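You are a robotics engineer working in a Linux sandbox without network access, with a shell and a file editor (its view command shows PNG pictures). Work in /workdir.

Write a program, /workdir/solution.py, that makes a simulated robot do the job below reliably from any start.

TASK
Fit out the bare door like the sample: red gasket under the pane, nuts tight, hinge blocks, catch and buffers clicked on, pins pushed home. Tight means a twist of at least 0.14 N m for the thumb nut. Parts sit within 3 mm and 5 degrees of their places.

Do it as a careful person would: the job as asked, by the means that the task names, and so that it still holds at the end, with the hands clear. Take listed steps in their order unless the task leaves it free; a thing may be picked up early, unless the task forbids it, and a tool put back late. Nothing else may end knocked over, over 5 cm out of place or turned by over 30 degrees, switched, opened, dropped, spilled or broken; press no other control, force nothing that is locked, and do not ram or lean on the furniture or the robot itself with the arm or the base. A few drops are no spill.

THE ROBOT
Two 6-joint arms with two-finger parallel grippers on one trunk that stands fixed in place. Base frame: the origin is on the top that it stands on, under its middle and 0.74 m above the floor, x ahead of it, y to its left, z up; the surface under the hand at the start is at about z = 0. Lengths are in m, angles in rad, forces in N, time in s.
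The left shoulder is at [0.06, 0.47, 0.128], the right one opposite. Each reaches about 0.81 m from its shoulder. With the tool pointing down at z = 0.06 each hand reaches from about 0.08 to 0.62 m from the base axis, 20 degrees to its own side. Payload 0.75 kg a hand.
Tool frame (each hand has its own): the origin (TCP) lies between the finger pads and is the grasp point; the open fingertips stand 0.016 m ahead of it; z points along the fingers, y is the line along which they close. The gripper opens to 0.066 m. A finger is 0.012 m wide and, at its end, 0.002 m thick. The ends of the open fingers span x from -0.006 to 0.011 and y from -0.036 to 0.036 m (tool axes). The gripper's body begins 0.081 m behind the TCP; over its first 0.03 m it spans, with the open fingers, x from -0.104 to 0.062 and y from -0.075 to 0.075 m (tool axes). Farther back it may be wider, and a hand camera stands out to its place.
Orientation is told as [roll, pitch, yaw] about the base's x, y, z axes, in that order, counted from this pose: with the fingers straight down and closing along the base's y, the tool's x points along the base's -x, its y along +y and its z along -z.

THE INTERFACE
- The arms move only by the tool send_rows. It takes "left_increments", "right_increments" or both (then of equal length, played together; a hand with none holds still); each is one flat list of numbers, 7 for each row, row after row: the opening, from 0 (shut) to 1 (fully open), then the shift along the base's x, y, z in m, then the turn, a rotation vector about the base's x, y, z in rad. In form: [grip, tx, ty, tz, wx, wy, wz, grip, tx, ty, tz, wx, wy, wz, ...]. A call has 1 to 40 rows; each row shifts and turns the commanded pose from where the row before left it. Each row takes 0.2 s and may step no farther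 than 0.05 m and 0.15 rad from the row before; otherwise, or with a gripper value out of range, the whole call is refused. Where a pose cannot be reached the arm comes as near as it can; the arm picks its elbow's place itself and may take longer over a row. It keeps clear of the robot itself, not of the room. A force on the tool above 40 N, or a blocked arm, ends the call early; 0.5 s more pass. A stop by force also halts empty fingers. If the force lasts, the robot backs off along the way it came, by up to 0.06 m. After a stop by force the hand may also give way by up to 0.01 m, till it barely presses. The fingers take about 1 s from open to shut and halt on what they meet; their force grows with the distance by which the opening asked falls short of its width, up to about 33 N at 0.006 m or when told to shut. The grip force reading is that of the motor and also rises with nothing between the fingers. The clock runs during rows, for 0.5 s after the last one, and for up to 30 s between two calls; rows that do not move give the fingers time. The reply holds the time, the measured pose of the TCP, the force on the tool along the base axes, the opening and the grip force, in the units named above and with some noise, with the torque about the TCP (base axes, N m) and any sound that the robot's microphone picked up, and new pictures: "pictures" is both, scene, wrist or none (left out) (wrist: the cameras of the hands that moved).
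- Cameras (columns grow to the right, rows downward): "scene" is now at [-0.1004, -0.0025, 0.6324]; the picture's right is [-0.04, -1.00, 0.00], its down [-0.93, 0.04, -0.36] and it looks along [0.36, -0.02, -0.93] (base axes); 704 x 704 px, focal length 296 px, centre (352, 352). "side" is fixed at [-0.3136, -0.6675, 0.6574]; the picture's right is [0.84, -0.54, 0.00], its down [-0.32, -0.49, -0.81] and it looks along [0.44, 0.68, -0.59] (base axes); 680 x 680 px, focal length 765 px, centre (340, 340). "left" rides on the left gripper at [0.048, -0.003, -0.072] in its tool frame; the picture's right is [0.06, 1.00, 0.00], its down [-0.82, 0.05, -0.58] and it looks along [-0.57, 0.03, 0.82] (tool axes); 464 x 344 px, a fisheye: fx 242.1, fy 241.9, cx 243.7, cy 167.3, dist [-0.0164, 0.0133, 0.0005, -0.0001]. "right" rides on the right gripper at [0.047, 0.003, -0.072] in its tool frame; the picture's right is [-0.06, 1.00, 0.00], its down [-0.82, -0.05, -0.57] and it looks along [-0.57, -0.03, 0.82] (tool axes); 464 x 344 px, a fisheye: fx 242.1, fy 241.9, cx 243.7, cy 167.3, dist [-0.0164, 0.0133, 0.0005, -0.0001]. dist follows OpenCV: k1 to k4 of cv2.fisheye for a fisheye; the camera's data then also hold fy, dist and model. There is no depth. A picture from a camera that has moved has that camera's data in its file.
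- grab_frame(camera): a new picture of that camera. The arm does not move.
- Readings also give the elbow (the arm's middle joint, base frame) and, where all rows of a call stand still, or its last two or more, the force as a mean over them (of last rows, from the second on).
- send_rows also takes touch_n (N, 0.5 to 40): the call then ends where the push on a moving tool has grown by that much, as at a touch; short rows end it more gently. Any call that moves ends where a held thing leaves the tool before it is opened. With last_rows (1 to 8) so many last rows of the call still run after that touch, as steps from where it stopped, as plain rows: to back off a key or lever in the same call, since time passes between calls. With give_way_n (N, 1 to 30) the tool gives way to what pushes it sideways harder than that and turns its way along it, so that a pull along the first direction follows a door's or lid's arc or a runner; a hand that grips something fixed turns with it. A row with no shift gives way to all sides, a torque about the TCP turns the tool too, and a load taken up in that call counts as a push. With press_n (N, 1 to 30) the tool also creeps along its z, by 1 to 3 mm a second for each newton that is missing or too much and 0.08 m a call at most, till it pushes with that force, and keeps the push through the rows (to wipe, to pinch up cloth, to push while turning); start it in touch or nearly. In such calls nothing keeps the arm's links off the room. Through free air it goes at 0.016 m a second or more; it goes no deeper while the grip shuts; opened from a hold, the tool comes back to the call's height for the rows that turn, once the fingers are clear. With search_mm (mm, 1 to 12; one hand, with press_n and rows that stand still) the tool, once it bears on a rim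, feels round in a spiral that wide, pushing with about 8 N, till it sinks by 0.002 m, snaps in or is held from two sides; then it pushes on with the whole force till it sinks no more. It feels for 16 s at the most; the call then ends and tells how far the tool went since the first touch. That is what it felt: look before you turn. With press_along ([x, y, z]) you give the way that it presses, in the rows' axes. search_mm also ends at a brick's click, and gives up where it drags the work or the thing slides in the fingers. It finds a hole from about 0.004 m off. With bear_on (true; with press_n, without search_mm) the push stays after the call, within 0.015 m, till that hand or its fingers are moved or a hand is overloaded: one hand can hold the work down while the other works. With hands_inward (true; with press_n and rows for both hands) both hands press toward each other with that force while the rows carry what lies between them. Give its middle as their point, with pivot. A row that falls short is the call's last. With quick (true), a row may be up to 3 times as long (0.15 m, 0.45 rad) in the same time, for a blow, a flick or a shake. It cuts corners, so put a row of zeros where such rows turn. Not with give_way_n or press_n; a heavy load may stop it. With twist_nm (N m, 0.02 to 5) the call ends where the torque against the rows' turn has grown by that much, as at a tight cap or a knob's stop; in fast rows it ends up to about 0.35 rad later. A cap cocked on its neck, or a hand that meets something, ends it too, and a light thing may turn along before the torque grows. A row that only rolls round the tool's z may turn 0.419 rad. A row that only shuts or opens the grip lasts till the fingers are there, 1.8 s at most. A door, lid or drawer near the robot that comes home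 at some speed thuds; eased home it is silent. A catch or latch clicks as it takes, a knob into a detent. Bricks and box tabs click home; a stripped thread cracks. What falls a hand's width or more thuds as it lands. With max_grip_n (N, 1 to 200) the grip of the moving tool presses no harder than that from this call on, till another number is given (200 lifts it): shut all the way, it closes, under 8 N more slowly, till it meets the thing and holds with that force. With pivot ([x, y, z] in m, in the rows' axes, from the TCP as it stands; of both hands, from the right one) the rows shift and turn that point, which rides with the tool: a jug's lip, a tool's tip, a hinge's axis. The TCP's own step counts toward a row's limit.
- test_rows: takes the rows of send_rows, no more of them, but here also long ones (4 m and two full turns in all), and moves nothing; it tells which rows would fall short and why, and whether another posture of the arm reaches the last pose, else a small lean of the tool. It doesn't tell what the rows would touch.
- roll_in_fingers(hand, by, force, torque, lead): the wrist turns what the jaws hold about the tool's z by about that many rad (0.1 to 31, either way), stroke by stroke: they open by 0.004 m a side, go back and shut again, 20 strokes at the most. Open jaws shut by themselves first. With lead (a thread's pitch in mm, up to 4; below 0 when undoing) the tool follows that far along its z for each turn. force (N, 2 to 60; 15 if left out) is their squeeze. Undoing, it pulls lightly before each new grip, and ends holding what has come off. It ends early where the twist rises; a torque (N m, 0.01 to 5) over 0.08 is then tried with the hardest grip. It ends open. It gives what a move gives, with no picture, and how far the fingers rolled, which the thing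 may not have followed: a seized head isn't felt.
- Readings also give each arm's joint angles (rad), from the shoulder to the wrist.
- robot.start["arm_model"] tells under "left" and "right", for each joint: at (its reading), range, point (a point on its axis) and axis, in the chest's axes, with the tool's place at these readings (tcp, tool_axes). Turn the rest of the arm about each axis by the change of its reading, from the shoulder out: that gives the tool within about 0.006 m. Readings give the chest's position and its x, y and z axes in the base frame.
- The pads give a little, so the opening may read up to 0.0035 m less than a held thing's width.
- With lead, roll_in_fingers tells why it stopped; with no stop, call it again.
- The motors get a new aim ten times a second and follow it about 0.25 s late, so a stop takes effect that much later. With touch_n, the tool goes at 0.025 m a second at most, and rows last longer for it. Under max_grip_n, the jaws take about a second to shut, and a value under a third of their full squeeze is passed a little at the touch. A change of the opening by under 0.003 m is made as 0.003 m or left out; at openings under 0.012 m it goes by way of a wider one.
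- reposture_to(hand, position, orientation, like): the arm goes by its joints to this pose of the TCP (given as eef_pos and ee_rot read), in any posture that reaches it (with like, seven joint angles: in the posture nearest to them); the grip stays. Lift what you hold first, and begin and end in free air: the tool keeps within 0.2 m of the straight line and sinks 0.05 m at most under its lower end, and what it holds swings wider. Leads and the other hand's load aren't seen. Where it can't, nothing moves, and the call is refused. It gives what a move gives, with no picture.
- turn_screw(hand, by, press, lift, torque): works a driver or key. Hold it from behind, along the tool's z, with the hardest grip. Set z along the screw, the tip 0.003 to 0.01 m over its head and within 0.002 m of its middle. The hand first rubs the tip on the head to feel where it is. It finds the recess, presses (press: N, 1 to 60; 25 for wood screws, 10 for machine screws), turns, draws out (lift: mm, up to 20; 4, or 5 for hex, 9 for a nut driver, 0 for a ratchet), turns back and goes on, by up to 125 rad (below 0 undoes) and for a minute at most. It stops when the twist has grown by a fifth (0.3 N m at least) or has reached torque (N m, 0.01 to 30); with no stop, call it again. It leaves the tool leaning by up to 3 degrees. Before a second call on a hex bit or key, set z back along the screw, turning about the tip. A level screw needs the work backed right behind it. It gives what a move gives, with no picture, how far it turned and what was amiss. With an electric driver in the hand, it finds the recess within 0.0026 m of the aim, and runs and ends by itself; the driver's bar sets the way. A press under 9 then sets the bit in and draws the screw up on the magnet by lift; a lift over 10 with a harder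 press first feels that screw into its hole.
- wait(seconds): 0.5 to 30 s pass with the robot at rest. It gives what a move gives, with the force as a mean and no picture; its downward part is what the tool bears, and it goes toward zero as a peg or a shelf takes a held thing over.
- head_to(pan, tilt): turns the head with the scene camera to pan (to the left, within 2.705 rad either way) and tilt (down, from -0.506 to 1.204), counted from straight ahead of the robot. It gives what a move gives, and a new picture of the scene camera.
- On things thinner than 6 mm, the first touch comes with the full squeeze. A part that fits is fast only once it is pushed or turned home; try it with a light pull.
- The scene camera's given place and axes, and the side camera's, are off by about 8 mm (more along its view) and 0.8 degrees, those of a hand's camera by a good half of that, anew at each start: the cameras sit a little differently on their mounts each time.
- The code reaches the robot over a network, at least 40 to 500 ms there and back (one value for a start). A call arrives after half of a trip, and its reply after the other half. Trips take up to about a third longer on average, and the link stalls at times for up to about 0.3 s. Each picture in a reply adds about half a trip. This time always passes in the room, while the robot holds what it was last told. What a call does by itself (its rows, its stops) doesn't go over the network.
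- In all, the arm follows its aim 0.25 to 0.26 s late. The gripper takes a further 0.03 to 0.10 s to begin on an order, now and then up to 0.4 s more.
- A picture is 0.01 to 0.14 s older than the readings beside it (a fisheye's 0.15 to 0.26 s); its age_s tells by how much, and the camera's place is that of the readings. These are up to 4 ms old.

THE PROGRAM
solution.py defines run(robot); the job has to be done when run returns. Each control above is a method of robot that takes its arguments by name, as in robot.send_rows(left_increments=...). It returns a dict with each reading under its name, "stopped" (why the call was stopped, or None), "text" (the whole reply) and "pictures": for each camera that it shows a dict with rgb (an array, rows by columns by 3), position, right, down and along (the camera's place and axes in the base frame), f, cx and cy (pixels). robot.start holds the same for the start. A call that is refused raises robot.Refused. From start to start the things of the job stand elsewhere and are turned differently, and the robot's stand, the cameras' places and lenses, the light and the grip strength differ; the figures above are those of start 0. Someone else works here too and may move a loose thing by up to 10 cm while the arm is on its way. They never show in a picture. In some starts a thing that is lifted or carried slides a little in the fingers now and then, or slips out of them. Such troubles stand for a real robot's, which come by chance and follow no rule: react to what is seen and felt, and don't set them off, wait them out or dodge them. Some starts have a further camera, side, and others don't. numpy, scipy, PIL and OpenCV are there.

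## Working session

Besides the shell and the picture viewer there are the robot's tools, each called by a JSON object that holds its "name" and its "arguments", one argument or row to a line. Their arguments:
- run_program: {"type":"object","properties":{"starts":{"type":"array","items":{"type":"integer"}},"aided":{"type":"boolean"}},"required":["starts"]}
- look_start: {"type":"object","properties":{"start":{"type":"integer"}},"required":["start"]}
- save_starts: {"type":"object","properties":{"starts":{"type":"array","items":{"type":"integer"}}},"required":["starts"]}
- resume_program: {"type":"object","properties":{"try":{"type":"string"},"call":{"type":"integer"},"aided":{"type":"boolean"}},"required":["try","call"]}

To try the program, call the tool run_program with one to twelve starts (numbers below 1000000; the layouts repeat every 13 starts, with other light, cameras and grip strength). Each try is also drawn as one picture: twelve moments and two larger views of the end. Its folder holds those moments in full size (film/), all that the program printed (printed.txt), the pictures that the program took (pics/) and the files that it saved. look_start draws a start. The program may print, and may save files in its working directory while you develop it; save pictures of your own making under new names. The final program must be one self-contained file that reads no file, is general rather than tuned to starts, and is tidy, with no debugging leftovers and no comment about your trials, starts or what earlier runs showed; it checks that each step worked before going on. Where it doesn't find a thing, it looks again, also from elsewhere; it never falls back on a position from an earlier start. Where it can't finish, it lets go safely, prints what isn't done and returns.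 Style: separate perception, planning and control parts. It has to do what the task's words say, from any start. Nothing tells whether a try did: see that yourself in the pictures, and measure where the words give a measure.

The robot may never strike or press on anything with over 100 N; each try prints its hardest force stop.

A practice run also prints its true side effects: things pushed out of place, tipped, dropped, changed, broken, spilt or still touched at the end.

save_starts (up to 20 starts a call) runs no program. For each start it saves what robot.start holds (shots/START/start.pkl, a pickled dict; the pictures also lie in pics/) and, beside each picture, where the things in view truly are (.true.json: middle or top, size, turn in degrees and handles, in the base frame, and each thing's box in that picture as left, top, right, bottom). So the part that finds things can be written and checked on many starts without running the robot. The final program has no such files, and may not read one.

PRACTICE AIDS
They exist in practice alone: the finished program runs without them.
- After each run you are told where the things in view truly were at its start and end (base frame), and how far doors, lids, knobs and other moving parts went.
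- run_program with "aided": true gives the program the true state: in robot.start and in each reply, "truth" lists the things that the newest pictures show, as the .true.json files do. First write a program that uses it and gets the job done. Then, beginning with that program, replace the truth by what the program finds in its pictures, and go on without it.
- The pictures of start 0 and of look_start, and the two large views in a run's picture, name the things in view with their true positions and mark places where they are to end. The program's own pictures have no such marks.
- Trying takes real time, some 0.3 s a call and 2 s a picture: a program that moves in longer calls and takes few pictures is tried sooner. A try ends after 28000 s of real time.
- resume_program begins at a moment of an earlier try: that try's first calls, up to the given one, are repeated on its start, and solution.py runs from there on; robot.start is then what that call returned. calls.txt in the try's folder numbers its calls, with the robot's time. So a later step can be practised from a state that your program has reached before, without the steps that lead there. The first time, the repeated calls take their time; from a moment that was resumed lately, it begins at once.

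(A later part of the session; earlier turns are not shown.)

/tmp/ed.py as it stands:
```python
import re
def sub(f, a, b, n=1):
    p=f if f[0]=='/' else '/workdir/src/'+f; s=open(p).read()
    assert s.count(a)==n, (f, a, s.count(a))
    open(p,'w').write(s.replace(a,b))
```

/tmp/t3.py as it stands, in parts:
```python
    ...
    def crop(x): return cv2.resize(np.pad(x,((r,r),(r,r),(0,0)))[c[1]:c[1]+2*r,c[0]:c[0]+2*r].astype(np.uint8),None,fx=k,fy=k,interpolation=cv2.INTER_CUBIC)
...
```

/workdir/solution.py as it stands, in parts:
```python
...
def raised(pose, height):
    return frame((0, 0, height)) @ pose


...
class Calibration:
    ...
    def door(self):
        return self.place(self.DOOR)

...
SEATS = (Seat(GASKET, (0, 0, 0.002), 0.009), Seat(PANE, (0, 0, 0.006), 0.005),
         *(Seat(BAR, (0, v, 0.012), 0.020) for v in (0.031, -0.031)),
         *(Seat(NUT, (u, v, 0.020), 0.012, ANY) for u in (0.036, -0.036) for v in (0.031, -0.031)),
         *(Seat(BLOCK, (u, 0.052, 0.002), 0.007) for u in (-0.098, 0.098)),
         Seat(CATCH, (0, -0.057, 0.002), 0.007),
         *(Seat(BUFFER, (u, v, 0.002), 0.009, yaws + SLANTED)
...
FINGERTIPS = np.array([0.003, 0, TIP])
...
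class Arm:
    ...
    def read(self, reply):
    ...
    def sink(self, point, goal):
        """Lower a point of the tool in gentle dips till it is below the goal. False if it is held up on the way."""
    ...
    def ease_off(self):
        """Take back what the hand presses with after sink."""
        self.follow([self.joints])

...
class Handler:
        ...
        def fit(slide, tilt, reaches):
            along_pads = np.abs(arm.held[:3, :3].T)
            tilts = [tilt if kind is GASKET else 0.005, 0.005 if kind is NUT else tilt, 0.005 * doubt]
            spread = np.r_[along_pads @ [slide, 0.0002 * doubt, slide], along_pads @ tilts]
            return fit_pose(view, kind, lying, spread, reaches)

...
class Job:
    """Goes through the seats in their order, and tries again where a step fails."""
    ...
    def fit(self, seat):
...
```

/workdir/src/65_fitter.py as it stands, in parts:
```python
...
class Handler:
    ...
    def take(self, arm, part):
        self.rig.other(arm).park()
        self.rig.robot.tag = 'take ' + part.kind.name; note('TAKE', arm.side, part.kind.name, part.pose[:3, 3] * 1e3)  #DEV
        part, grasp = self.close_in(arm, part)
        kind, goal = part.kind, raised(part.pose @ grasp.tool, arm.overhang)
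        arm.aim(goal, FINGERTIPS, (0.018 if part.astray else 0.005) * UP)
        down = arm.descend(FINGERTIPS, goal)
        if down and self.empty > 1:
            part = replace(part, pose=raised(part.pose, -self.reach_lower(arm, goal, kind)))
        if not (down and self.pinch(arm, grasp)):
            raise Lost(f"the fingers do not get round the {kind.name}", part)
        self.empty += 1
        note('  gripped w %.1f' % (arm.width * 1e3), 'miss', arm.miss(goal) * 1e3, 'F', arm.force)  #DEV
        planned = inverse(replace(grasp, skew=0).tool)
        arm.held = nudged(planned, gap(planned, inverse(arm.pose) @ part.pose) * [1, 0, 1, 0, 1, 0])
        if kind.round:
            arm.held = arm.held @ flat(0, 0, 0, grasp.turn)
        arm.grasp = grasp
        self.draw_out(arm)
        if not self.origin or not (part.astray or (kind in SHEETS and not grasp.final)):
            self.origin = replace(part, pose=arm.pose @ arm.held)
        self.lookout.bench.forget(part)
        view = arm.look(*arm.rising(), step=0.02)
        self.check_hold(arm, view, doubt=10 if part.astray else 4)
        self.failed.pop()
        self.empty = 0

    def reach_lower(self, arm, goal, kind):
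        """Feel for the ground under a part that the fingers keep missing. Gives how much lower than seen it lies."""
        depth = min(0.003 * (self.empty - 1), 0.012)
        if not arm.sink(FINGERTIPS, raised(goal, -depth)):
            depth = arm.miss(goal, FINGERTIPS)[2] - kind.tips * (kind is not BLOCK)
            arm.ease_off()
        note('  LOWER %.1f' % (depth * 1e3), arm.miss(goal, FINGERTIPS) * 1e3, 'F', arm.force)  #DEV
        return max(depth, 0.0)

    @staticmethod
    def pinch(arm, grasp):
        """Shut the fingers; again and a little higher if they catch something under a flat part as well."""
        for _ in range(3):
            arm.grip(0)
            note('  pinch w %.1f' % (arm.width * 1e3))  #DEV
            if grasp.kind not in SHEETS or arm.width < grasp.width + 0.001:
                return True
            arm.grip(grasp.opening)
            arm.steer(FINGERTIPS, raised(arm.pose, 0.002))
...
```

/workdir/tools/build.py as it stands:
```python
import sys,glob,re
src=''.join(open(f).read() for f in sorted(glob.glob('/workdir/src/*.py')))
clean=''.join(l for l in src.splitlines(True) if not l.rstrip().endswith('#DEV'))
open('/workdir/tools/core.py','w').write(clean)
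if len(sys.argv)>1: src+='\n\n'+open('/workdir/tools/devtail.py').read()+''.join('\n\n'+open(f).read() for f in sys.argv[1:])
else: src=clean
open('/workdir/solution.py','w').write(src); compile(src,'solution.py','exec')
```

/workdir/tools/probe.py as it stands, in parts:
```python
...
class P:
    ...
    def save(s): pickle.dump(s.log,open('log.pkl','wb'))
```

```bash
cd /workdir; grep -E "OVERHANG|TAKE|descend|dip|pinch|gripped|LOWER|held |TROUBLE|grasp turn|PLACE|SLID|FELT|enter|SEATED|STOP|DRAWN" runs/042_start190/notes.txt | cut -c1-230
```

```text
[19 44s]     dip 5.5: 0.93 [ 0.0  0.2  5.1] F [ 0.9  0.5  2.6]
[20 45s]     dip 5.5: 0.30 [ 0.0 -0.1  3.5] F [-0.5 -3.4 11.5]
[20 45s] OVERHANG right 0.5
[38 87s]     dip 5.4: 0.70 [-0.5 -1.4  7.1] F [-0.6  0.5  7.4]
[39 88s]     dip 5.4: -0.02 [-0.4 -1.5  7.2] F [-3.0  3.4 13.9]
[39 88s] OVERHANG left 4.2
[41 94s] TAKE left gasket [ 192.1  299.6   16.0]
[44 102s]   grasp turn 180 lean 0.0 at 0 -23 crowd 0.00 1
[47 109s]     descend -0.5 F [ 0.7  0.0  2.8]
[48 110s]   pinch w 4.8
[48 110s]   gripped w 4.8 miss [ 0.5  0.4  1.0  3.3  2.4  3.4] F [ 0.3 -0.1  2.1]
[49 112s]   held | sur 0 share 0.99 [ 0.0 -0.2 -0.0  1.6  0.3  3.6] | sur 0 share 0.99 [-0.6 -0.2 -0.2 15.4  0.3  3.6] w 4.8
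[50 112s] PLACE left gasket at (0, 0) mm on the door
[52 117s]   held | sur 0 share 1.00 [-0.1 -0.0  0.0 -0.8 -1.1 -2.2] | sur 0 share 0.98 [-1.1 -0.0 -0.5 10.5 -3.4 -2.5] w 4.8
[53 119s]   held | sur 0 share 0.98 [-0.1  0.0  0.1 -0.4 -2.3 -0.8] | sur 0 share 0.99 [-1.2 -0.0 -0.2 21.2 -3.7 -0.8] w 4.8
[55 122s]     dip 6.6: 0.86 [-0.9  0.3  0.2] F [-0.3  1.4  4.2]
[56 124s]     dip 6.6: 0.86 [-0.1 -0.5 -5.5] F [-0.2  1.9  6.7]
[56 124s]   enter [ 0.0  0.0] at [-0.5 -0.1 -0.0] tilt [-1.3  0.3 -2.8] F [-0.2  1.9  6.7]
[59 128s]   SEATED sur 0 share 0.99 66/66 30/30 58/59 6/6 [-0.6 -0.3 -0.6 -3.8  2.8  2.4]
[59 128s] TAKE left pane [ 271.4  272.1   16.0]
[62 132s]   grasp turn 180 lean 0.0 at 0 0 crowd 0.03 1
[65 138s]     descend -0.4 F [ 1.0  0.6  2.5]
[66 139s]   pinch w 50.7
[66 139s]   gripped w 50.7 miss [  1.1  -0.9   1.4 -11.0  -1.9   1.6] F [ 2.1 -1.0  3.0]
[67 141s]   held | sur 1 share 0.82 [-0.6 -0.3  0.6 -0.8 -3.7  3.0] | sur 0 share 0.82 [-0.6 -0.3  0.7 -0.8 -3.6  3.0] w 50.7
[68 141s] PLACE left pane at (0, 0) mm on the door
[70 146s]   held | sur 1 share 0.90 [ 0.0 -0.0 -0.0 -1.9  4.3 -0.4] | sur 0 share 0.90 [ 0.0 -0.0 -0.1 -2.1  5.3 -0.4] w 50.7
[71 148s]   held | sur 0 share 0.90 [ 0.0  0.0 -0.0  0.0 -0.3  0.1] | sur 0 share 0.90 [-0.0 -0.0 -0.2  0.1 -0.7  0.2] w 50.7
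[73 151s]     dip 6.1: 1.18 [ 0.2  0.6 -2.5] F [ 0.8  0.4  2.4]
[73 151s]   enter [ 0.0  0.0] at [ 0.6  0.2  0.3] tilt [-4.9  4.2  3.3] F [ 0.8  0.4  2.4]
[76 156s]   SEATED sur 0 share 0.88 51/66 24/30 63/66 30/30 [-0.6 -0.3 -0.3 -7.3  8.7 -3.7]
[76 156s] TAKE left glazing bar [   7.4  210.6    0.0]
[79 160s]   grasp turn 180 lean 0.0 at 0 0 crowd 0.00 1
[82 166s]     descend -0.1 F [ 0.1 -0.6  1.7]
[83 167s]   pinch w 18.9
[83 167s]   gripped w 18.9 miss [  0.1  -0.6   0.6   1.9  -8.0 -10.2] F [-1.5 -3.1  6.5]
[84 169s]   held | sur 3 share 0.89 [-0.1 -0.5 -0.7 -3.1 27.4 -1.9] | sur 1 share 0.89 [-0.1 -0.6 -1.0 -3.1 30.4 -1.9] w 18.9
[85 169s] PLACE left glazing bar at (0, 31) mm on the door
[87 175s]   held | sur 19 share 1.00 [  0.0   0.1   0.4  -0.2 -20.3   0.5] | sur 1 share 1.01 [  0.2   0.2   1.8   0.1 -35.2   1.6] w 18.9
[88 177s]   held | sur 3 share 0.98 [ 0.0  0.1  0.2  1.3 -7.3  0.7] | sur 0 share 0.99 [  0.1   0.1   0.7   1.3 -12.3   1.1] w 18.9
[90 179s]     dip 6.8: 0.78 [ 0.4  0.4  0.9] F [ 0.7 -1.5  1.9]
[91 181s]     dip 6.8: 1.27 [-0.0  0.3 -7.7] F [-0.1  0.3  1.2]
[91 181s]   enter [ 0.0  0.0] at [ 0.3  0.2  8.8] tilt [-7.4 -4.9 -3.2] F [-0.1  0.3  1.2]
[95 186s]   SEATED sur 1 share 1.00 148/148 28/28 148/148 28/28 [ -0.1  -0.8  -0.2 -18.8  15.0  -5.4]
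[95 186s] TAKE left glazing bar [  76.1  303.5    0.0]
[98 192s]   grasp turn 180 lean 0.0 at 0 0 crowd 0.00 1
[101 198s]     descend 0.8 F [ 0.2  0.3  1.5]
[102 199s]   pinch w 0.0
[102 199s]   gripped w 0.0 miss [-0.6 -0.7  0.3  0.7  8.8 -7.0] F [ 0.9  1.2  0.9]
[103 201s]   held | sur 3 share 0.48 [ 0.8 -1.0  0.0  0.2  2.5 -9.7] | sur 2 share 0.48 [ 0.7 -1.0 -0.5  0.1 46.3 -8.6] w 0.0
[103 201s] TROUBLE the glazing bar has left the hand 
[103 201s] TAKE left glazing bar [  74.7  299.9    0.0]
[106 203s]   grasp turn 180 lean 0.0 at -14 0 crowd 0.00 1
[109 209s]     descend -0.4 F [ 1.0 -0.3  2.3]
[110 210s]   pinch w 0.0
[110 210s]   gripped w 0.0 miss [ 0.6 -1.0  1.3 -7.1 -2.5 -4.8] F [ 0.2  0.9  1.5]
[111 212s]   held | sur 2 share 0.46 [ -0.0  -1.1  -0.0   0.3   0.2 -11.0] | sur 47 share 0.91 [ -2.3   1.7 -25.8  -0.4  93.5 -12.9] w 0.0
[111 212s] TROUBLE the glazing bar has left the hand 
[111 212s] TAKE left glazing bar [  75.4  301.7    0.0]
[116 215s]   grasp turn 180 lean 0.0 at 0 0 crowd 0.00 1
[119 221s]     descend -1.2 F [-1.2  0.4  1.4]
[120 223s]     dip 3.0: 1.02 [ 0.3 -0.4 -1.2] F [-0.8  0.8  1.6]
[120 223s]   LOWER 3.0 [-0.3  0.4  4.2 -1.3  2.7 -6.2] F [-0.8  0.8  1.6]
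[121 224s]   pinch w 0.0
[121 224s]   gripped w 0.0 miss [-1.1  0.4  4.0  0.6  9.3 -2.1] F [-0.7  0.2  2.1]
[122 226s]   held | NONE  | sur 36 share 0.54 [  0.9  -2.8 -18.4   0.8 216.3  -3.5] w 0.0
[122 226s] TROUBLE the glazing bar has left the hand 
[122 226s] TAKE left glazing bar [  75.4  302.0    0.0]
[127 228s]   grasp turn 180 lean 0.3 at 0 0 crowd 0.00 1
[130 235s]     descend -0.9 F [-1.6  0.4  1.6]
[131 236s]     dip 3.0: 0.87 [ 1.6  2.3  2.5] F [-0.5  0.4  1.2]
[132 238s]     dip 3.0: 1.05 [ 0.2 -0.8 -0.6] F [-1.5  0.6  1.9]
[132 238s]   LOWER 6.0 [-0.2  0.8  6.6 -0.7 -3.2  2.1] F [-1.5  0.6  1.9]
[133 239s]   pinch w 18.9
[133 239s]   gripped w 18.9 miss [-0.2  1.1  6.7  1.2 -3.6  2.0] F [-0.5 -0.6  4.3]
[135 241s]   held | sur 24 share 0.99 [  0.1  -0.4   6.0  -5.3 -12.4  13.3] | sur 3 share 1.00 [  0.1  -0.4   6.6  -6.9 -14.4  13.3] w 18.9
[137 241s] PLACE left glazing bar at (0, -31) mm on the door
[140 246s]   held | sur 6 share 1.01 [  0.2   0.1   0.1   3.5 -12.0  -0.9] | sur 1 share 1.01 [ -0.0   0.2   0.4   6.1 -27.8   0.0] w 18.9
[141 248s]   held | sur 1 share 1.00 [ 0.1  0.0 -0.1  4.3 -4.6  0.0] | sur 1 share 1.00 [ -0.1   0.1  -0.2   7.8 -12.5   0.4] w 18.9
[143 251s]     dip 5.7: 1.14 [-0.4  0.2 -0.7] F [ 0.4 -0.2  1.1]
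[143 251s]   enter [ 0.0  0.0] at [-0.1  0.4 15.8] tilt [-1.1 -2.1  0.2] F [ 0.4 -0.2  1.1]
[150 260s]   SEATED sur 1 share 0.99 147/148 28/28 147/148 28/28 [-0.1  0.6  0.1 33.0 -3.9 -4.8]
```

```bash
cd /workdir; grep -n "def locate" -A26 src/60_skills.py; grep -n "def learn_part" -A24 src/*.py; sed -n '/^\[95 186s\] TAKE/,/^\[137 241s\] PLACE/p' runs/042_start190/notes.txt | grep -v "descend\|dip\|pinch" | cut -c1-220; sed -n '/^\[76 156s\] TAKE/,/^\[85 169s\] PLACE/p' runs/042_start190/notes.txt | cut -c1-220; grep -h OVERHANG runs/03[0-7]*/notes.txt | awk '{print $NF}' | sort -n | awk '{a[NR]=$1} END {print a[1],a[int(NR*.05)],a[int(NR*.25)],a[int(NR*.5)],a[int(NR*.75)],a[int(NR*.95)],a[NR],NR}'
```

```text
118:    def locate(self, arm, view, part):
119-        """The part where a hand's picture truly shows it near its supposed pose, or None."""
120-        kind, calibration = part.kind, self.calibration
121-        if kind in SHEETS:
122-            part = with_true_tilt(view, part)
123-            if not part:
124-                return None
125-        calibration.assume(calibration.PART, part.pose, 0.004, 1e-4 if kind.round else 0.1)
126-        lie = inverse(calibration.place(calibration.PART)) @ part.pose
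127-        fit = calibration.learn_part(view, arm.side, arm.joints, part, lie)
128-        pose = calibration.place(calibration.PART) @ lie
129-        note('  locate', kind.name, part.ground + ' PROPPED' * part.propped, fs(fit), gap(part.pose, pose) * 1e3)  #DEV
130-        view.pose = calibration.camera(arm.side, arm.joints)
131-        return replace(part, pose=pose) if fit and fit.share > (0.4 if kind is CATCH else 0.5) else None
132-
133-    def perched(self, kind, near):
134-        """How parts of a kind would stand that had fallen onto their pegs or studs near a place."""
135-        poses = [raised(self.calibration.door @ seat.pose(), seat.entry / 2) for seat in SEATS
136-                 if seat.kind is kind and kind not in (*SHEETS, PIN)]
137-        return [Part(kind, pose, "steel", propped=True) for pose in poses if length((pose[:3, 3] - near)[:2]) < 0.02]
138-
139-    def spot(self, arm, view, kind, near):
140-        """The loose part of a kind that a hand's picture shows closest to a place, or None."""
141-        door = self.calibration.door
142-        grounds = ("mat", "steel", "green") if on_door(door, near, 0.1) else ("mat",)
143-        parts = spot_parts(view, kind, near[:2], (0.12, 0.12), grounds)
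144-        if kind in SHEETS:
src/30_calib.py:116:    def learn_part(self, view, side, joints, part, lie):
src/30_calib.py-117-        slots, camera_of = self.seen_from(side, joints, self.PART, lie)
src/30_calib.py-118-        edges, paint = part_edges(part.kind, camera_of(self.state[slots])[:3, 3]), part.kind.paint_on(part.ground)
src/30_calib.py-119-        return self.learn(view, slots, edges, camera_of, paint, None, (6, 3, 2), 0.25 * len(edges[0]))
src/30_calib.py-120-
src/30_calib.py-121-
src/30_calib.py-122-def read_pose(reply, side):
src/30_calib.py-123-    turn = Rotation.from_euler("xyz", reply[side + "_ee_rot"]).as_matrix()
src/30_calib.py-124-    return frame(reply[side + "_eef_pos"], turn) @ FINGERS_DOWN
[95 186s] TAKE left glazing bar [  76.1  303.5    0.0]
[97 192s]   tilt sur 5 share 0.99 146/148 28/28 147/148 27/28 | sur 1 share 0.99 147/148 28/28 147/148 27/28 [ -1.3  -1.0  -4.4 -92.2 102.8  -0.1]
[97 192s]   locate glazing bar mat sur 2 share 0.99 146/148 28/28 147/148 27/28 [-0.1 -0.6  0.0  0.0  0.0 -1.0]
[98 192s]   grasp turn 180 lean 0.0 at 0 0 crowd 0.00 1
[99 194s]   tilt sur 10 share 0.99 147/148 28/28 146/148 26/28 | sur 0 share 0.99 147/148 28/28 146/148 26/28 [-0.5 -0.1 -2.2  3.6 43.0 -0.5]
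[99 194s]   locate glazing bar mat sur 9 share 0.99 147/148 28/28 146/148 26/28 [-0.1 -0.0  0.0  0.0  0.0  1.1]
[102 199s]   gripped w 0.0 miss [-0.6 -0.7  0.3  0.7  8.8 -7.0] F [ 0.9  1.2  0.9]
[103 201s]   held | sur 3 share 0.48 [ 0.8 -1.0  0.0  0.2  2.5 -9.7] | sur 2 share 0.48 [ 0.7 -1.0 -0.5  0.1 46.3 -8.6] w 0.0
[103 201s] TROUBLE the glazing bar has left the hand 
[103 201s] TAKE left glazing bar [  74.7  299.9    0.0]
[105 203s]   tilt sur 0 share 1.00 142/142 144/144 28/28 | sur 0 share 1.00 141/141 144/144 28/28 [ 0.8  0.1 -0.5 14.4 24.0  0.3]
[105 203s]   locate glazing bar mat sur 0 share 1.00 142/142 144/144 28/28 [ 0.1  0.6  0.0  0.0  0.0  1.2]
[106 203s]   grasp turn 180 lean 0.0 at -14 0 crowd 0.00 1
[107 206s]   tilt sur 11 share 0.99 133/134 135/136 27/28 | sur 0 share 0.98 131/132 132/134 26/28 [  0.4  -0.7  -1.6 -46.5  51.9  -1.1]
[107 206s]   locate glazing bar mat sur 7 share 0.99 133/134 136/137 27/28 [ 0.2 -0.1  0.0  0.0  0.0  0.2]
[110 210s]   gripped w 0.0 miss [ 0.6 -1.0  1.3 -7.1 -2.5 -4.8] F [ 0.2  0.9  1.5]
[111 212s]   held | sur 2 share 0.46 [ -0.0  -1.1  -0.0   0.3   0.2 -11.0] | sur 47 share 0.91 [ -2.3   1.7 -25.8  -0.4  93.5 -12.9] w 0.0
[111 212s] TROUBLE the glazing bar has left the hand 
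[111 212s] TAKE left glazing bar [  75.4  301.7    0.0]
[113 215s]   tilt sur 7 share 0.98 146/148 11/11 28/28 11/11 146/148 26/28 | sur 1 share 0.99 147/148 11/11 28/28 11/11 147/148 26/28 [ -1.5  -0.2  -5.6  45.1 133.5  -3.4]
[113 215s]   locate glazing bar mat sur 3 share 0.98 146/148 11/11 28/28 11/11 146/148 26/28 [ 0.1 -1.3  0.0  0.0  0.0  2.6]
[116 215s]   grasp turn 180 lean 0.0 at 0 0 crowd 0.00 1
[117 218s]   tilt sur 16 share 0.92 147/148 28/28 133/148 16/28 | sur 0 share 0.92 147/148 28/28 133/148 17/28 [  0.4  -0.3  -1.4 -23.6  62.5  -1.3]
[117 218s]   locate glazing bar mat sur 11 share 0.92 147/148 28/28 133/148 16/28 [ 0.2  0.6  0.0  0.0  0.0 -0.2]
[120 223s]   LOWER 3.0 [-0.3  0.4  4.2 -1.3  2.7 -6.2] F [-0.8  0.8  1.6]
[121 224s]   gripped w 0.0 miss [-1.1  0.4  4.0  0.6  9.3 -2.1] F [-0.7  0.2  2.1]
[122 226s]   held | NONE  | sur 36 share 0.54 [  0.9  -2.8 -18.4   0.8 216.3  -3.5] w 0.0
[122 226s] TROUBLE the glazing bar has left the hand 
[122 226s] TAKE left glazing bar [  75.4  302.0    0.0]
[124 228s]   tilt sur 5 share 0.90 156/159 39/39 132/148 11/28 | sur 2 share 0.91 158/159 39/39 134/148 10/28 [ -1.2  -0.2  -5.4 100.4 151.2 -18.0]
[124 228s]   locate glazing bar mat sur 2 share 0.90 156/159 39/39 132/148 11/28 [-0.0 -1.0  0.0  0.0  0.0 -3.8]
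[127 228s]   grasp turn 180 lean 0.3 at 0 0 crowd 0.00 1
[128 232s]   tilt sur 5 share 1.00 148/148 28/28 148/148 28/28 | sur 0 share 1.00 148/148 28/28 148/148 28/28 [ -2.4  -0.4   1.6 -36.0 -28.9   1.3]
[128 232s]   locate glazing bar mat sur 3 share 1.00 148/148 28/28 148/148 28/28 [-0.2 -2.1  0.0  0.0  0.0  0.7]
[132 238s]   LOWER 6.0 [-0.2  0.8  6.6 -0.7 -3.2  2.1] F [-1.5  0.6  1.9]
[133 239s]   gripped w 18.9 miss [-0.2  1.1  6.7  1.2 -3.6  2.0] F [-0.5 -0.6  4.3]
[135 241s]   held | sur 24 share 0.99 [  0.1  -0.4   6.0  -5.3 -12.4  13.3] | sur 3 share 1.00 [  0.1  -0.4   6.6  -6.9 -14.4  13.3] w 18.9
[137 241s] PLACE left glazing bar at (0, -31) mm on the door
[76 156s] TAKE left glazing bar [   7.4  210.6    0.0]
[78 160s]   tilt sur 8 share 1.00 148/148 28/28 148/148 28/28 | sur 1 share 1.00 148/148 28/28 148/148 28/28 [ -0.5  -0.9  -4.8 -81.2 110.4   7.5]
[78 160s]   locate glazing bar mat sur 2 share 1.00 148/148 28/28 148/148 28/28 [ 0.0  0.1  0.0  0.0  0.0  6.2]
[79 160s]   grasp turn 180 lean 0.0 at 0 0 crowd 0.00 1
[80 163s]   tilt sur 19 share 0.99 148/148 28/28 146/148 27/28 | sur 0 share 0.99 148/148 28/28 146/148 27/28 [ -1.0  -0.4  -2.2 -24.4  54.3  -4.3]
[80 163s]   locate glazing bar mat sur 17 share 1.00 148/148 28/28 148/148 27/28 [-0.3 -0.4  0.0  0.0  0.0 -2.2]
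[82 166s]     descend -0.1 F [ 0.1 -0.6  1.7]
[83 167s]   pinch w 18.9
[83 167s]   gripped w 18.9 miss [  0.1  -0.6   0.6   1.9  -8.0 -10.2] F [-1.5 -3.1  6.5]
[84 169s]   held | sur 3 share 0.89 [-0.1 -0.5 -0.7 -3.1 27.4 -1.9] | sur 1 share 0.89 [-0.1 -0.6 -1.0 -3.1 30.4 -1.9] w 18.9
[85 169s] PLACE left glazing bar at (0, 31) mm on the door
-2.7 -2.1 -1.1 0.3 1.2 2.4 4.3 106
```

```bash
cd /workdir; cat > /tmp/e3.py <<'EOF'
exec(open('/tmp/ed.py').read())
sub('65_fitter.py', """        if down and self.empty > 1:
            part = replace(part, pose=raised(part.pose, -self.reach_lower(arm, goal, kind)))
""", """        if down and self.empty > 1:     # they may be shutting above it: go lower each time, at most to the ground
            if not arm.sink(FINGERTIPS, raised(goal, -min(0.003 * (self.empty - 1), 0.012))):
                arm.ease_off()
""")
s=open('/workdir/src/65_fitter.py').read()
a=s.index("    def reach_lower"); b=s.index("    @staticmethod\n    def pinch")
open('/workdir/src/65_fitter.py','w').write(s[:a]+s[b:])
EOF
python3 /tmp/e3.py; python3 tools/build.py; ./py tools/lint.py; grep -n "DEV\|note(\|traceback" solution.py; diff old/solution_041.py solution.py; cp solution.py old/solution_043.py; cp -r src old/src_043
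for d in runs/041_start*; do f=$(ls -tr $d/pics | head -1); l=$(ls -t $d/pics | head -1); echo $d $(stat -c %y $d/pics/$f | cut -c12-19) $(stat -c %y $d/pics/$l | cut -c12-19) $(stat -c %y $d/film.png | cut -c12-19) $(ls $d/pics/*.png | wc -l); done; ls -l --time-style=full-iso runs/042_start190 | cut -c30-
```

```text
unused: ['run']
long lines: []
1669a1670
>         self.empty = 0          # how often in a row the shut fingers came up without the part
1701c1702,1706
<         if not (arm.descend(FINGERTIPS, goal) and self.pinch(arm, grasp)):
---
>         down = arm.descend(FINGERTIPS, goal)
>         if down and self.empty > 1:     # they may be shutting above it: go lower each time, at most to the ground
>             if not arm.sink(FINGERTIPS, raised(goal, -min(0.003 * (self.empty - 1), 0.012))):
>                 arm.ease_off()
>         if not (down and self.pinch(arm, grasp)):
1702a1708
>         self.empty += 1
1714a1721
>         self.empty = 0
runs/041_start184 00:00:00 00:00:00 00:00:00 193
runs/041_start185 00:00:00 00:00:00 00:00:00 203
runs/041_start186 00:00:00 00:00:00 00:00:00 201
runs/041_start187 00:00:00 00:00:00 00:00:00 182
runs/041_start188 00:00:00 00:00:00 00:00:00 198
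runs/041_start189 00:00:00 00:00:00 00:00:00 192
runs/041_start190 00:00:00 00:00:00 00:00:00 82
runs/041_start191 00:00:00 00:00:00 00:00:00 193
runs/041_start192 00:00:00 00:00:00 00:00:00 192
runs/041_start193 00:00:00 00:00:00 00:00:00 190

148 1970-01-01 00:00:00.000000000 +0000 calls.txt
096 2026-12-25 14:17:31.341339738 +0000 film
806 1970-01-01 00:00:00.000000000 +0000 film.png
897 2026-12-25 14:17:15.745340453 +0000 log.pkl
759 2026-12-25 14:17:15.981340442 +0000 notes.txt
096 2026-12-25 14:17:15.739882115 +0000 pics
237 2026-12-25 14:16:23.577342846 +0000 printed.txt
543 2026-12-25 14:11:53.271608837 +0000 solution.py
```

```bash
cd /workdir; for d in runs/041_start* runs/040_start*; do echo $d $(stat -c %y $d/solution.py | cut -c12-19) $(stat -c %y $d/printed.txt | cut -c12-19) $(stat -c %y $d/pics | cut -c12-19) $(stat -c %y $d/film | cut -c12-19); done; nproc; uptime
```

```text
runs/041_start184 13:09:37 14:06:23 14:06:14 14:07:28
runs/041_start185 13:09:37 14:02:53 14:02:45 14:04:13
runs/041_start186 13:09:35 14:02:37 14:02:28 14:04:01
runs/041_start187 13:10:03 14:02:21 14:02:14 14:03:45
runs/041_start188 13:09:12 13:55:30 13:55:21 13:56:58
runs/041_start189 13:09:11 14:00:07 13:59:56 14:01:35
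runs/041_start190 13:09:11 13:17:11 13:17:06 13:17:28
runs/041_start191 13:09:11 14:04:39 14:04:34 14:05:53
runs/041_start192 13:09:36 14:08:31 14:08:25 14:09:25
runs/041_start193 13:10:05 14:00:40 14:00:33 14:02:07
runs/040_start172 12:01:30 12:59:57 12:59:50 13:00:56
runs/040_start173 12:01:32 13:03:34 13:03:28 13:04:45
runs/040_start174 12:02:32 12:54:50 12:54:44 12:55:52
runs/040_start175 12:02:35 12:57:55 12:57:48 12:58:55
runs/040_start176 12:02:00 12:52:13 12:52:05 12:53:15
runs/040_start177 12:02:37 12:57:04 12:56:59 12:58:03
runs/040_start178 12:02:36 12:51:53 12:51:47 12:52:55
runs/040_start179 12:01:32 12:49:39 12:49:33 12:50:39
runs/040_start180 12:01:57 13:02:54 13:01:53 13:03:53
runs/040_start181 12:02:01 12:49:10 12:49:04 12:50:06
runs/040_start182 12:02:00 12:49:16 12:49:10 12:50:14
runs/040_start183 12:01:29 12:56:32 12:56:26 12:57:43
2
 14:18:41 up 22:32,  0 users,  load average: 0.06, 0.06, 0.08
```

```bash
cd /workdir; cp old/solution_043.py solution.py; cat >> solution.py <<'EOF'


Job.work = lambda self: [self.fit(seat) for seat in SEATS[:4]]
EOF
cat > /tmp/chk.py <<'EOF'
import numpy as np
# door(x,y,deg), gasket, pane, bars, pins, nuts, blocks, catch, buffers   (mm, as reported at the end)
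E={184:((173,18,-73),dict(g=[(173,18,4,-74)],p=[(173,19,9,-73)],bar=[(202,28,16,-74),(143,10,16,-74)],pin=[(251,-62,26,-162),(194,128,26,17)],nut=[(153,-25,27),(133,44,27),(192,62,27),(213,-7,27)],blk=[(195,127,18,-73),(251,-61,18,-73)],cat=[(118,2,11,-73)],buf=[(143,118,11),(203,-81,11)])),
185:((179,99,-99),dict(g=[(179,99,4,-99)],p=[(179,99,9,-99)],bar=[(148,103,16,-99),(209,94,16,-99)],pin=[(245,189,26,-8),(215,-7,26,171)],nut=[(154,139,27),(142,68,27),(215,130,27),(204,59,27)],blk=[(215,-6,18,-99),(245,188,18,82)],cat=[(122,108,11,-98)],buf=[(195,202,11),(143,210,11)])),
186:((150,61,-98),dict(g=[(150,61,4,-98)],p=[(150,61,9,-98)],bar=[(120,64,16,-98),(181,56,16,-98)],pin=[(215,152,26,-7),(188,-45,26,173)],nut=[(124,100,27),(115,29,27),(186,92,27),(176,21,27)],blk=[(189,-44,18,-97),(215,151,18,82)],cat=[(94,68,11,-98)],buf=[(113,171,11),(164,164,11)])),
187:((152,-33,-105),dict(g=[(152,-34,4,-105)],p=[(152,-33,9,-105)],bar=[(122,-25,16,-105),(182,-41,16,-105)],pin=[(228,49,26,-15),(177,-142,26,165)],nut=[(191,-6,27),(173,-76,27),(113,-60,27),(131,10,27)],blk=[(177,-141,18,-105),(227,48,18,-105)],cat=[(97,-18,11,75)],buf=[(125,-134,11),(129,81,11)])),
188:((195,61,-110),dict(g=[(195,60,4,-110)],p=[(194,61,9,-110)],bar=[(166,72,16,-110),(224,50,16,-110)],pin=[(277,136,26,-20),(210,-50,26,-20)],nut=[(236,84,27),(153,37,27),(212,16,27),(178,105,27)],blk=[(277,135,18,70),(210,-49,18,-110)],cat=[(141,80,11,-110)],buf=[(230,159,11),(181,176,11)])),
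189:((204,47,-84),dict(g=[(204,47,4,-84)],p=[(204,47,9,-84)],bar=[(174,45,16,-84),(235,50,16,-84)],pin=[(265,-46,26,5),(246,151,26,6)],nut=[(169,80,27),(231,86,27),(177,8,27),(238,14,27)],blk=[(265,-45,18,-85),(246,150,18,-84)],cat=[(147,41,11,-85)],buf=[(194,151,11),(142,145,11)])),
191:((187,24,-83),dict(g=[(188,24,4,-83)],p=[(187,24,9,-83)],bar=[(218,27,16,97),(156,20,16,-83)],pin=[(226,129,26,7),(251,-68,26,-173)],nut=[(213,64,27),(152,56,27),(161,-16,27),(222,-8,27)],blk=[(226,128,18,97),(251,-67,18,-83)],cat=[(131,17,11,-83)],buf=[(122,120,11),(200,-79,11)])),
192:((183,24,-113),dict(g=[(183,23,4,-114)],p=[(183,24,9,-113)],bar=[(154,36,16,-113),(211,11,16,-114)],pin=[(191,-88,26,157),(269,94,26,-23)],nut=[(140,3,27),(168,69,27),(197,-22,27),(225,45,27)],blk=[(192,-87,18,-113),(269,93,18,67)],cat=[(130,46,11,67)],buf=[(176,140,11),(142,-72,11)])),
193:((157,24,-78),dict(g=[(157,24,4,-78)],p=[(158,24,9,-78)],bar=[(127,18,16,-78),(187,30,16,-78)],pin=[(188,131,26,-169),(228,-62,26,12)],nut=[(180,65,27),(119,53,27),(134,-18,27),(195,-5,27)],blk=[(228,-62,18,-79),(188,130,18,-79)],cat=[(101,12,11,101)],buf=[(127,-88,11),(85,115,11)]))}
S=dict(g=[(0,0)],p=[(0,0)],bar=[(0,31),(0,-31)],pin=[(99,52),(-99,52)],nut=[(a,b) for a in(36,-36) for b in(31,-31)],blk=[(98,52),(-98,52)],cat=[(0,-57)],buf=[(a,b) for a in(104,-104) for b in(0,-52)])
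for s,((x,y,t),P) in E.items():
    c,n=np.cos(np.radians(t)),np.sin(np.radians(t)); w=[];a=[]
    for k,L in P.items():
        for q in L:
            u=(c*(q[0]-x)+n*(q[1]-y),-n*(q[0]-x)+c*(q[1]-y))
            w.append((min(np.hypot(u[0]-i,u[1]-j) for i,j in S[k]),k))
            if len(q)>3: a.append(abs((q[3]-t+45)%90-45))
    print(s,'worst offset %.1f mm (%s)'%max(w),'worst turn',max(a))
EOF
./py /tmp/chk.py
cat > /tmp/m2.py <<'EOF'
from PIL import Image, ImageDraw
im=Image.new('RGB',(1560,1260))
for i,s in enumerate([184,185,186,187,188,189,191,192,193]):
    import glob
    f=sorted(glob.glob(f'/workdir/runs/041_start{s}/film/*'))
    if i==0: print(f)
    g=[x for x in f if 'scene' in x] or f
    p=Image.open(g[-1]).convert('RGB')
    if i==0: print(p.size, g[-1])
    W=p.size[0]/704
    p=p.crop([int(v*W) for v in (222,255,482,465)]).resize((520,420),Image.LANCZOS); ImageDraw.Draw(p).text((4,4),str(s),fill=(255,255,0))
    im.paste(p,((i%3)*520,(i//3)*420))
im.save('/workdir/view/ends041.png')
EOF
./py /tmp/m2.py
```

```text
184 worst offset 1.1 mm (bar) worst turn 1
185 worst offset 0.9 mm (bar) worst turn 1
186 worst offset 1.5 mm (bar) worst turn 1
187 worst offset 1.0 mm (g) worst turn 0
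188 worst offset 1.0 mm (p) worst turn 0
189 worst offset 1.5 mm (bar) worst turn 1
191 worst offset 1.1 mm (buf) worst turn 0
192 worst offset 1.3 mm (pin) worst turn 1
193 worst offset 1.0 mm (p) worst turn 1
['/workdir/runs/041_start184/film/00_0s.png', '/workdir/runs/041_start184/film/01_52s.png', '/workdir/runs/041_start184/film/02_107s.png', '/workdir/runs/041_start184/film/03_171s.png', '/workdir/runs/041_start184/film/04_267s.png', '/workdir/runs/041_start184/film/05_418s.png', '/workdir/runs/041_start184/film/06_676s.png', '/workdir/runs/041_start184/film/07_833s.png', '/workdir/runs/041_start184/film/08_1029s.png', '/workdir/runs/041_start184/film/09_1279s.png', '/workdir/runs/041_start184/film/10_1575s.png', '/workdir/runs/041_start184/film/11_1917s.png']
(640, 400) /workdir/runs/041_start184/film/11_1917s.png
```

{"name": "run_program", "arguments": {
  "starts": [190,186,194],
  "aided": true
}}

```text
start 190: the program ran to its end; ended at 284 s after 163 calls; force stops 0; side effects: none; picture: runs/043_start190/film.png
truly, at the start (base frame, m): bare housing door middle [0.201, 0.033, 0.016], turned -122.0 degrees; window gasket middle [0.194, 0.303, 0.018], turned -108.0 degrees; laser window pane middle [0.273, 0.277, 0.019], turned -108.0 degrees; glazing bar middle [0.01, 0.211, 0.004], turned -107.0 degrees; glazing bar middle [0.077, 0.305, 0.004], turned -102.0 degrees; hinge pin middle [0.258, -0.259, 0.02], turned 86.0 degrees; hinge pin middle [0.296, -0.276, 0.02], turned 74.0 degrees; thumb nut middle [0.022, -0.103, 0.007], turned -103.0 degrees; thumb nut middle [0.119, -0.151, 0.007], turned -70.0 degrees; thumb nut middle [0.033, -0.255, 0.007], turned -81.0 degrees; thumb nut middle [0.016, -0.294, 0.007],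 turned -91.0 degrees; hinge block middle [0.153, -0.22, 0.016], turned -57.0 degrees; hinge block middle [0.171, -0.275, 0.016], turned -67.0 degrees; magnetic catch middle [0.183, -0.348, 0.009], turned -64.0 degrees; rubber buffer middle [0.192, -0.171, 0.009], turned -74.0 degrees; rubber buffer middle [-0.017, -0.18, 0.009], turned -113.0 degrees
truly, at the end (base frame, m): bare housing door middle [0.201, 0.033, 0.016], turned -122.0 degrees; window gasket middle [0.2, 0.034, 0.004], turned -122.0 degrees; laser window pane middle [0.201, 0.033, 0.009], turned -122.0 degrees; glazing bar middle [0.226, 0.017, 0.016], turned -122.0 degrees; glazing bar middle [0.175, 0.049, 0.016], turned -122.0 degrees; hinge pin middle [0.258, -0.259, 0.02], turned 86.0 degrees; hinge pin middle [0.296, -0.276, 0.02], turned 74.0 degrees; thumb nut middle [0.022, -0.103, 0.007], turned -103.0 degrees; thumb nut middle [0.119, -0.151, 0.007], turned -70.0 degrees; thumb nut middle [0.033, -0.255, 0.007], turned -81.0 degrees; thumb nut middle [0.016, -0.294, 0.007], turned -91.0 degrees; hinge block middle [0.153, -0.22, 0.016], turned -57.0 degrees; hinge block middle [0.171, -0.275, 0.016], turned -67.0 degrees; magnetic catch middle [0.183, -0.348, 0.009], turned -64.0 degrees; rubber buffer middle [0.192, -0.171, 0.009], turned -74.0 degrees; rubber buffer middle [-0.017, -0.18, 0.009], turned -113.0 degrees
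The pane at (0, 0) mm on the door: the left hand was stopped: stopped in row 17 (left hand): the held thing left the tool; the commanded pose is now the measured one.
The pane at (0, 0) mm on the door: the pane has left the hand.
The glazing bar at (0, -31) mm on the door: the left hand was stopped: stopped in row 2 (left hand): the held thing left the tool; the commanded pose is now the measured one.
The glazing bar at (0, -31) mm on the door: the glazing bar has left the hand.
The glazing bar at (0, -31) mm on the door: the glazing bar has left the hand.
Not done: thumb nut at (36, 31) mm on the door; thumb nut at (36, -31) mm on the door; thumb nut at (-36, 31) mm on the door; thumb nut at (-36, -31) mm on the door; hinge block at (-98, 52) mm on the door; hinge block at (98, 52) mm on the door; catch at (0, -57) mm on the door; buffer at (104, 0) mm on the door; buffer at (104, -52) mm on the door; buffer at (-104, 0) mm on the door; buffer at (-104, -52) mm on the door; hinge pin at (-80, 52) mm on the door; hinge pin at (80, 52) mm on the door

start 186: the program ran to its end; ended at 274 s after 143 calls; force stops 0; side effects: none; picture: runs/043_start186/film.png
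truly, at the start (base frame, m): bare housing door middle [0.151, 0.055, 0.016], turned -98.0 degrees; window gasket middle [0.231, 0.344, 0.018], turned -115.0 degrees; laser window pane middle [0.307, 0.308, 0.019], turned -115.0 degrees; glazing bar middle [0.014, 0.3, 0.004], turned -120.0 degrees; glazing bar middle [0.092, 0.283, 0.004], turned -99.0 degrees; hinge pin middle [0.335, -0.18, 0.02], turned 64.0 degrees; hinge pin middle [0.364, -0.209, 0.02], turned 52.0 degrees; thumb nut middle [0.007, -0.105, 0.007], turned -89.0 degrees; thumb nut middle [0.053, -0.116, 0.007], turned -79.0 degrees; thumb nut middle [-0.002, -0.158, 0.007], turned -116.0 degrees; thumb nut middle [-0.007, -0.321, 0.007], turned -84.0 degrees; hinge block middle [0.293, -0.094, 0.016], turned -91.0 degrees; hinge block middle [0.191, -0.191, 0.016], turned -103.0 degrees; magnetic catch middle [0.149, -0.247, 0.009], turned -112.0 degrees; rubber buffer middle [0.033, -0.067, 0.009], turned -82.0 degrees; rubber buffer middle [0.076, -0.221, 0.009], turned -125.0 degrees
truly, at the end (base frame, m): bare housing door middle [0.151, 0.055, 0.016], turned -98.0 degrees; window gasket middle [0.151, 0.055, 0.004], turned -98.0 degrees; laser window pane middle [0.15, 0.055, 0.009], turned -98.0 degrees; glazing bar middle [0.12, 0.059, 0.016], turned -98.0 degrees; glazing bar middle [0.181, 0.05, 0.016], turned -98.0 degrees; hinge pin middle [0.335, -0.18, 0.02], turned 64.0 degrees; hinge pin middle [0.364, -0.209, 0.02], turned 52.0 degrees; thumb nut middle [0.007, -0.105, 0.007], turned -89.0 degrees; thumb nut middle [0.053, -0.116, 0.007], turned -79.0 degrees; thumb nut middle [-0.002, -0.158, 0.007], turned -116.0 degrees; thumb nut middle [-0.007, -0.321, 0.007],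 turned -84.0 degrees; hinge block middle [0.293, -0.094, 0.016], turned -91.0 degrees; hinge block middle [0.191, -0.191, 0.016], turned -103.0 degrees; magnetic catch middle [0.149, -0.247, 0.009], turned -112.0 degrees; rubber buffer middle [0.033, -0.067, 0.009], turned -82.0 degrees; rubber buffer middle [0.076, -0.221, 0.009], turned -125.0 degrees
The gasket at (0, 0) mm on the door: the left hand was stopped: stopped in row 5 (left hand): the held thing left the tool; the commanded pose is now the measured one.
The gasket at (0, 0) mm on the door: the gasket has left the hand.
Not done: thumb nut at (36, 31) mm on the door; thumb nut at (36, -31) mm on the door; thumb nut at (-36, 31) mm on the door; thumb nut at (-36, -31) mm on the door; hinge block at (-98, 52) mm on the door; hinge block at (98, 52) mm on the door; catch at (0, -57) mm on the door; buffer at (104, 0) mm on the door; buffer at (104, -52) mm on the door; buffer at (-104, 0) mm on the door; buffer at (-104, -52) mm on the door; hinge pin at (-80, 52) mm on the door; hinge pin at (80, 52) mm on the door

start 194: the program ran to its end; ended at 261 s after 127 calls; force stops 0; side effects: none; picture: runs/043_start194/film.png
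truly, at the start (base frame, m): bare housing door middle [0.198, 0.048, 0.016], turned -94.0 degrees; window gasket middle [0.261, 0.327, 0.018], turned -67.0 degrees; laser window pane middle [0.339, 0.36, 0.019], turned -67.0 degrees; glazing bar middle [0.127, 0.271, 0.004], turned -88.0 degrees; glazing bar middle [0.057, 0.183, 0.004], turned -72.0 degrees; hinge pin middle [0.234, -0.193, 0.02], turned 134.0 degrees; hinge pin middle [0.272, -0.176, 0.02], turned 122.0 degrees; thumb nut middle [0.081, -0.096, 0.007], turned -68.0 degrees; thumb nut middle [0.026, -0.106, 0.007], turned -104.0 degrees; thumb nut middle [0.036, -0.185, 0.007], turned -86.0 degrees; thumb nut middle [0.049, -0.336, 0.007], turned -88.0 degrees; hinge block middle [0.152, -0.194, 0.016], turned -103.0 degrees; hinge block middle [0.151, -0.24, 0.016], turned -102.0 degrees; magnetic catch middle [0.132, -0.361, 0.009], turned -71.0 degrees; rubber buffer middle [0.062, -0.058, 0.009], turned -107.0 degrees; rubber buffer middle [-0.006, -0.155, 0.009], turned -62.0 degrees
truly, at the end (base frame, m): bare housing door middle [0.198, 0.048, 0.016], turned -94.0 degrees; window gasket middle [0.198, 0.048, 0.004], turned -94.0 degrees; laser window pane middle [0.197, 0.049, 0.009], turned -94.0 degrees; glazing bar middle [0.229, 0.047, 0.016], turned -94.0 degrees; glazing bar middle [0.167, 0.05, 0.016], turned -94.0 degrees; hinge pin middle [0.234, -0.193, 0.02], turned 134.0 degrees; hinge pin middle [0.272, -0.176, 0.02], turned 122.0 degrees; thumb nut middle [0.081, -0.096, 0.007], turned -68.0 degrees; thumb nut middle [0.026, -0.106, 0.007], turned -104.0 degrees; thumb nut middle [0.036, -0.185, 0.007], turned -86.0 degrees; thumb nut middle [0.049, -0.336, 0.007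], turned -88.0 degrees; hinge block middle [0.152, -0.194, 0.016], turned -103.0 degrees; hinge block middle [0.151, -0.24, 0.016], turned -102.0 degrees; magnetic catch middle [0.132, -0.361, 0.009], turned -71.0 degrees; rubber buffer middle [0.062, -0.058, 0.009], turned -107.0 degrees; rubber buffer middle [-0.006, -0.155, 0.009], turned -62.0 degrees
The pane at (0, 0) mm on the door: the left hand was stopped: stopped in row 5 (left hand): the held thing left the tool; the commanded pose is now the measured one.
The pane at (0, 0) mm on the door: the pane has left the hand.
Not done: thumb nut at (36, 31) mm on the door; thumb nut at (36, -31) mm on the door; thumb nut at (-36, 31) mm on the door; thumb nut at (-36, -31) mm on the door; hinge block at (-98, 52) mm on the door; hinge block at (98, 52) mm on the door; catch at (0, -57) mm on the door; buffer at (104, 0) mm on the door; buffer at (104, -52) mm on the door; buffer at (-104, 0) mm on the door; buffer at (-104, -52) mm on the door; hinge pin at (-80, 52) mm on the door; hinge pin at (80, 52) mm on the door
```

```bash
cd /workdir; cp old/solution_043.py solution.py; tail -15 solution.py
```

```text
                self.fit(seat)
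        finally:
            if self.holder():
                self.handler.put_back(self.holder())


def run(robot):
    rig = Rig(robot)
    for step in (lambda: Job(rig).work(), *(arm.park for arm in rig.arms)):
        try:
            step()
        except FAULTS as trouble:
            print(f"Stopped: {trouble}.")
    missing = [str(seat) for seat in SEATS if seat not in rig.done or seat in rig.untight]
    print("Not done: " + "; ".join(missing) if missing else "The door is fitted out.")
```

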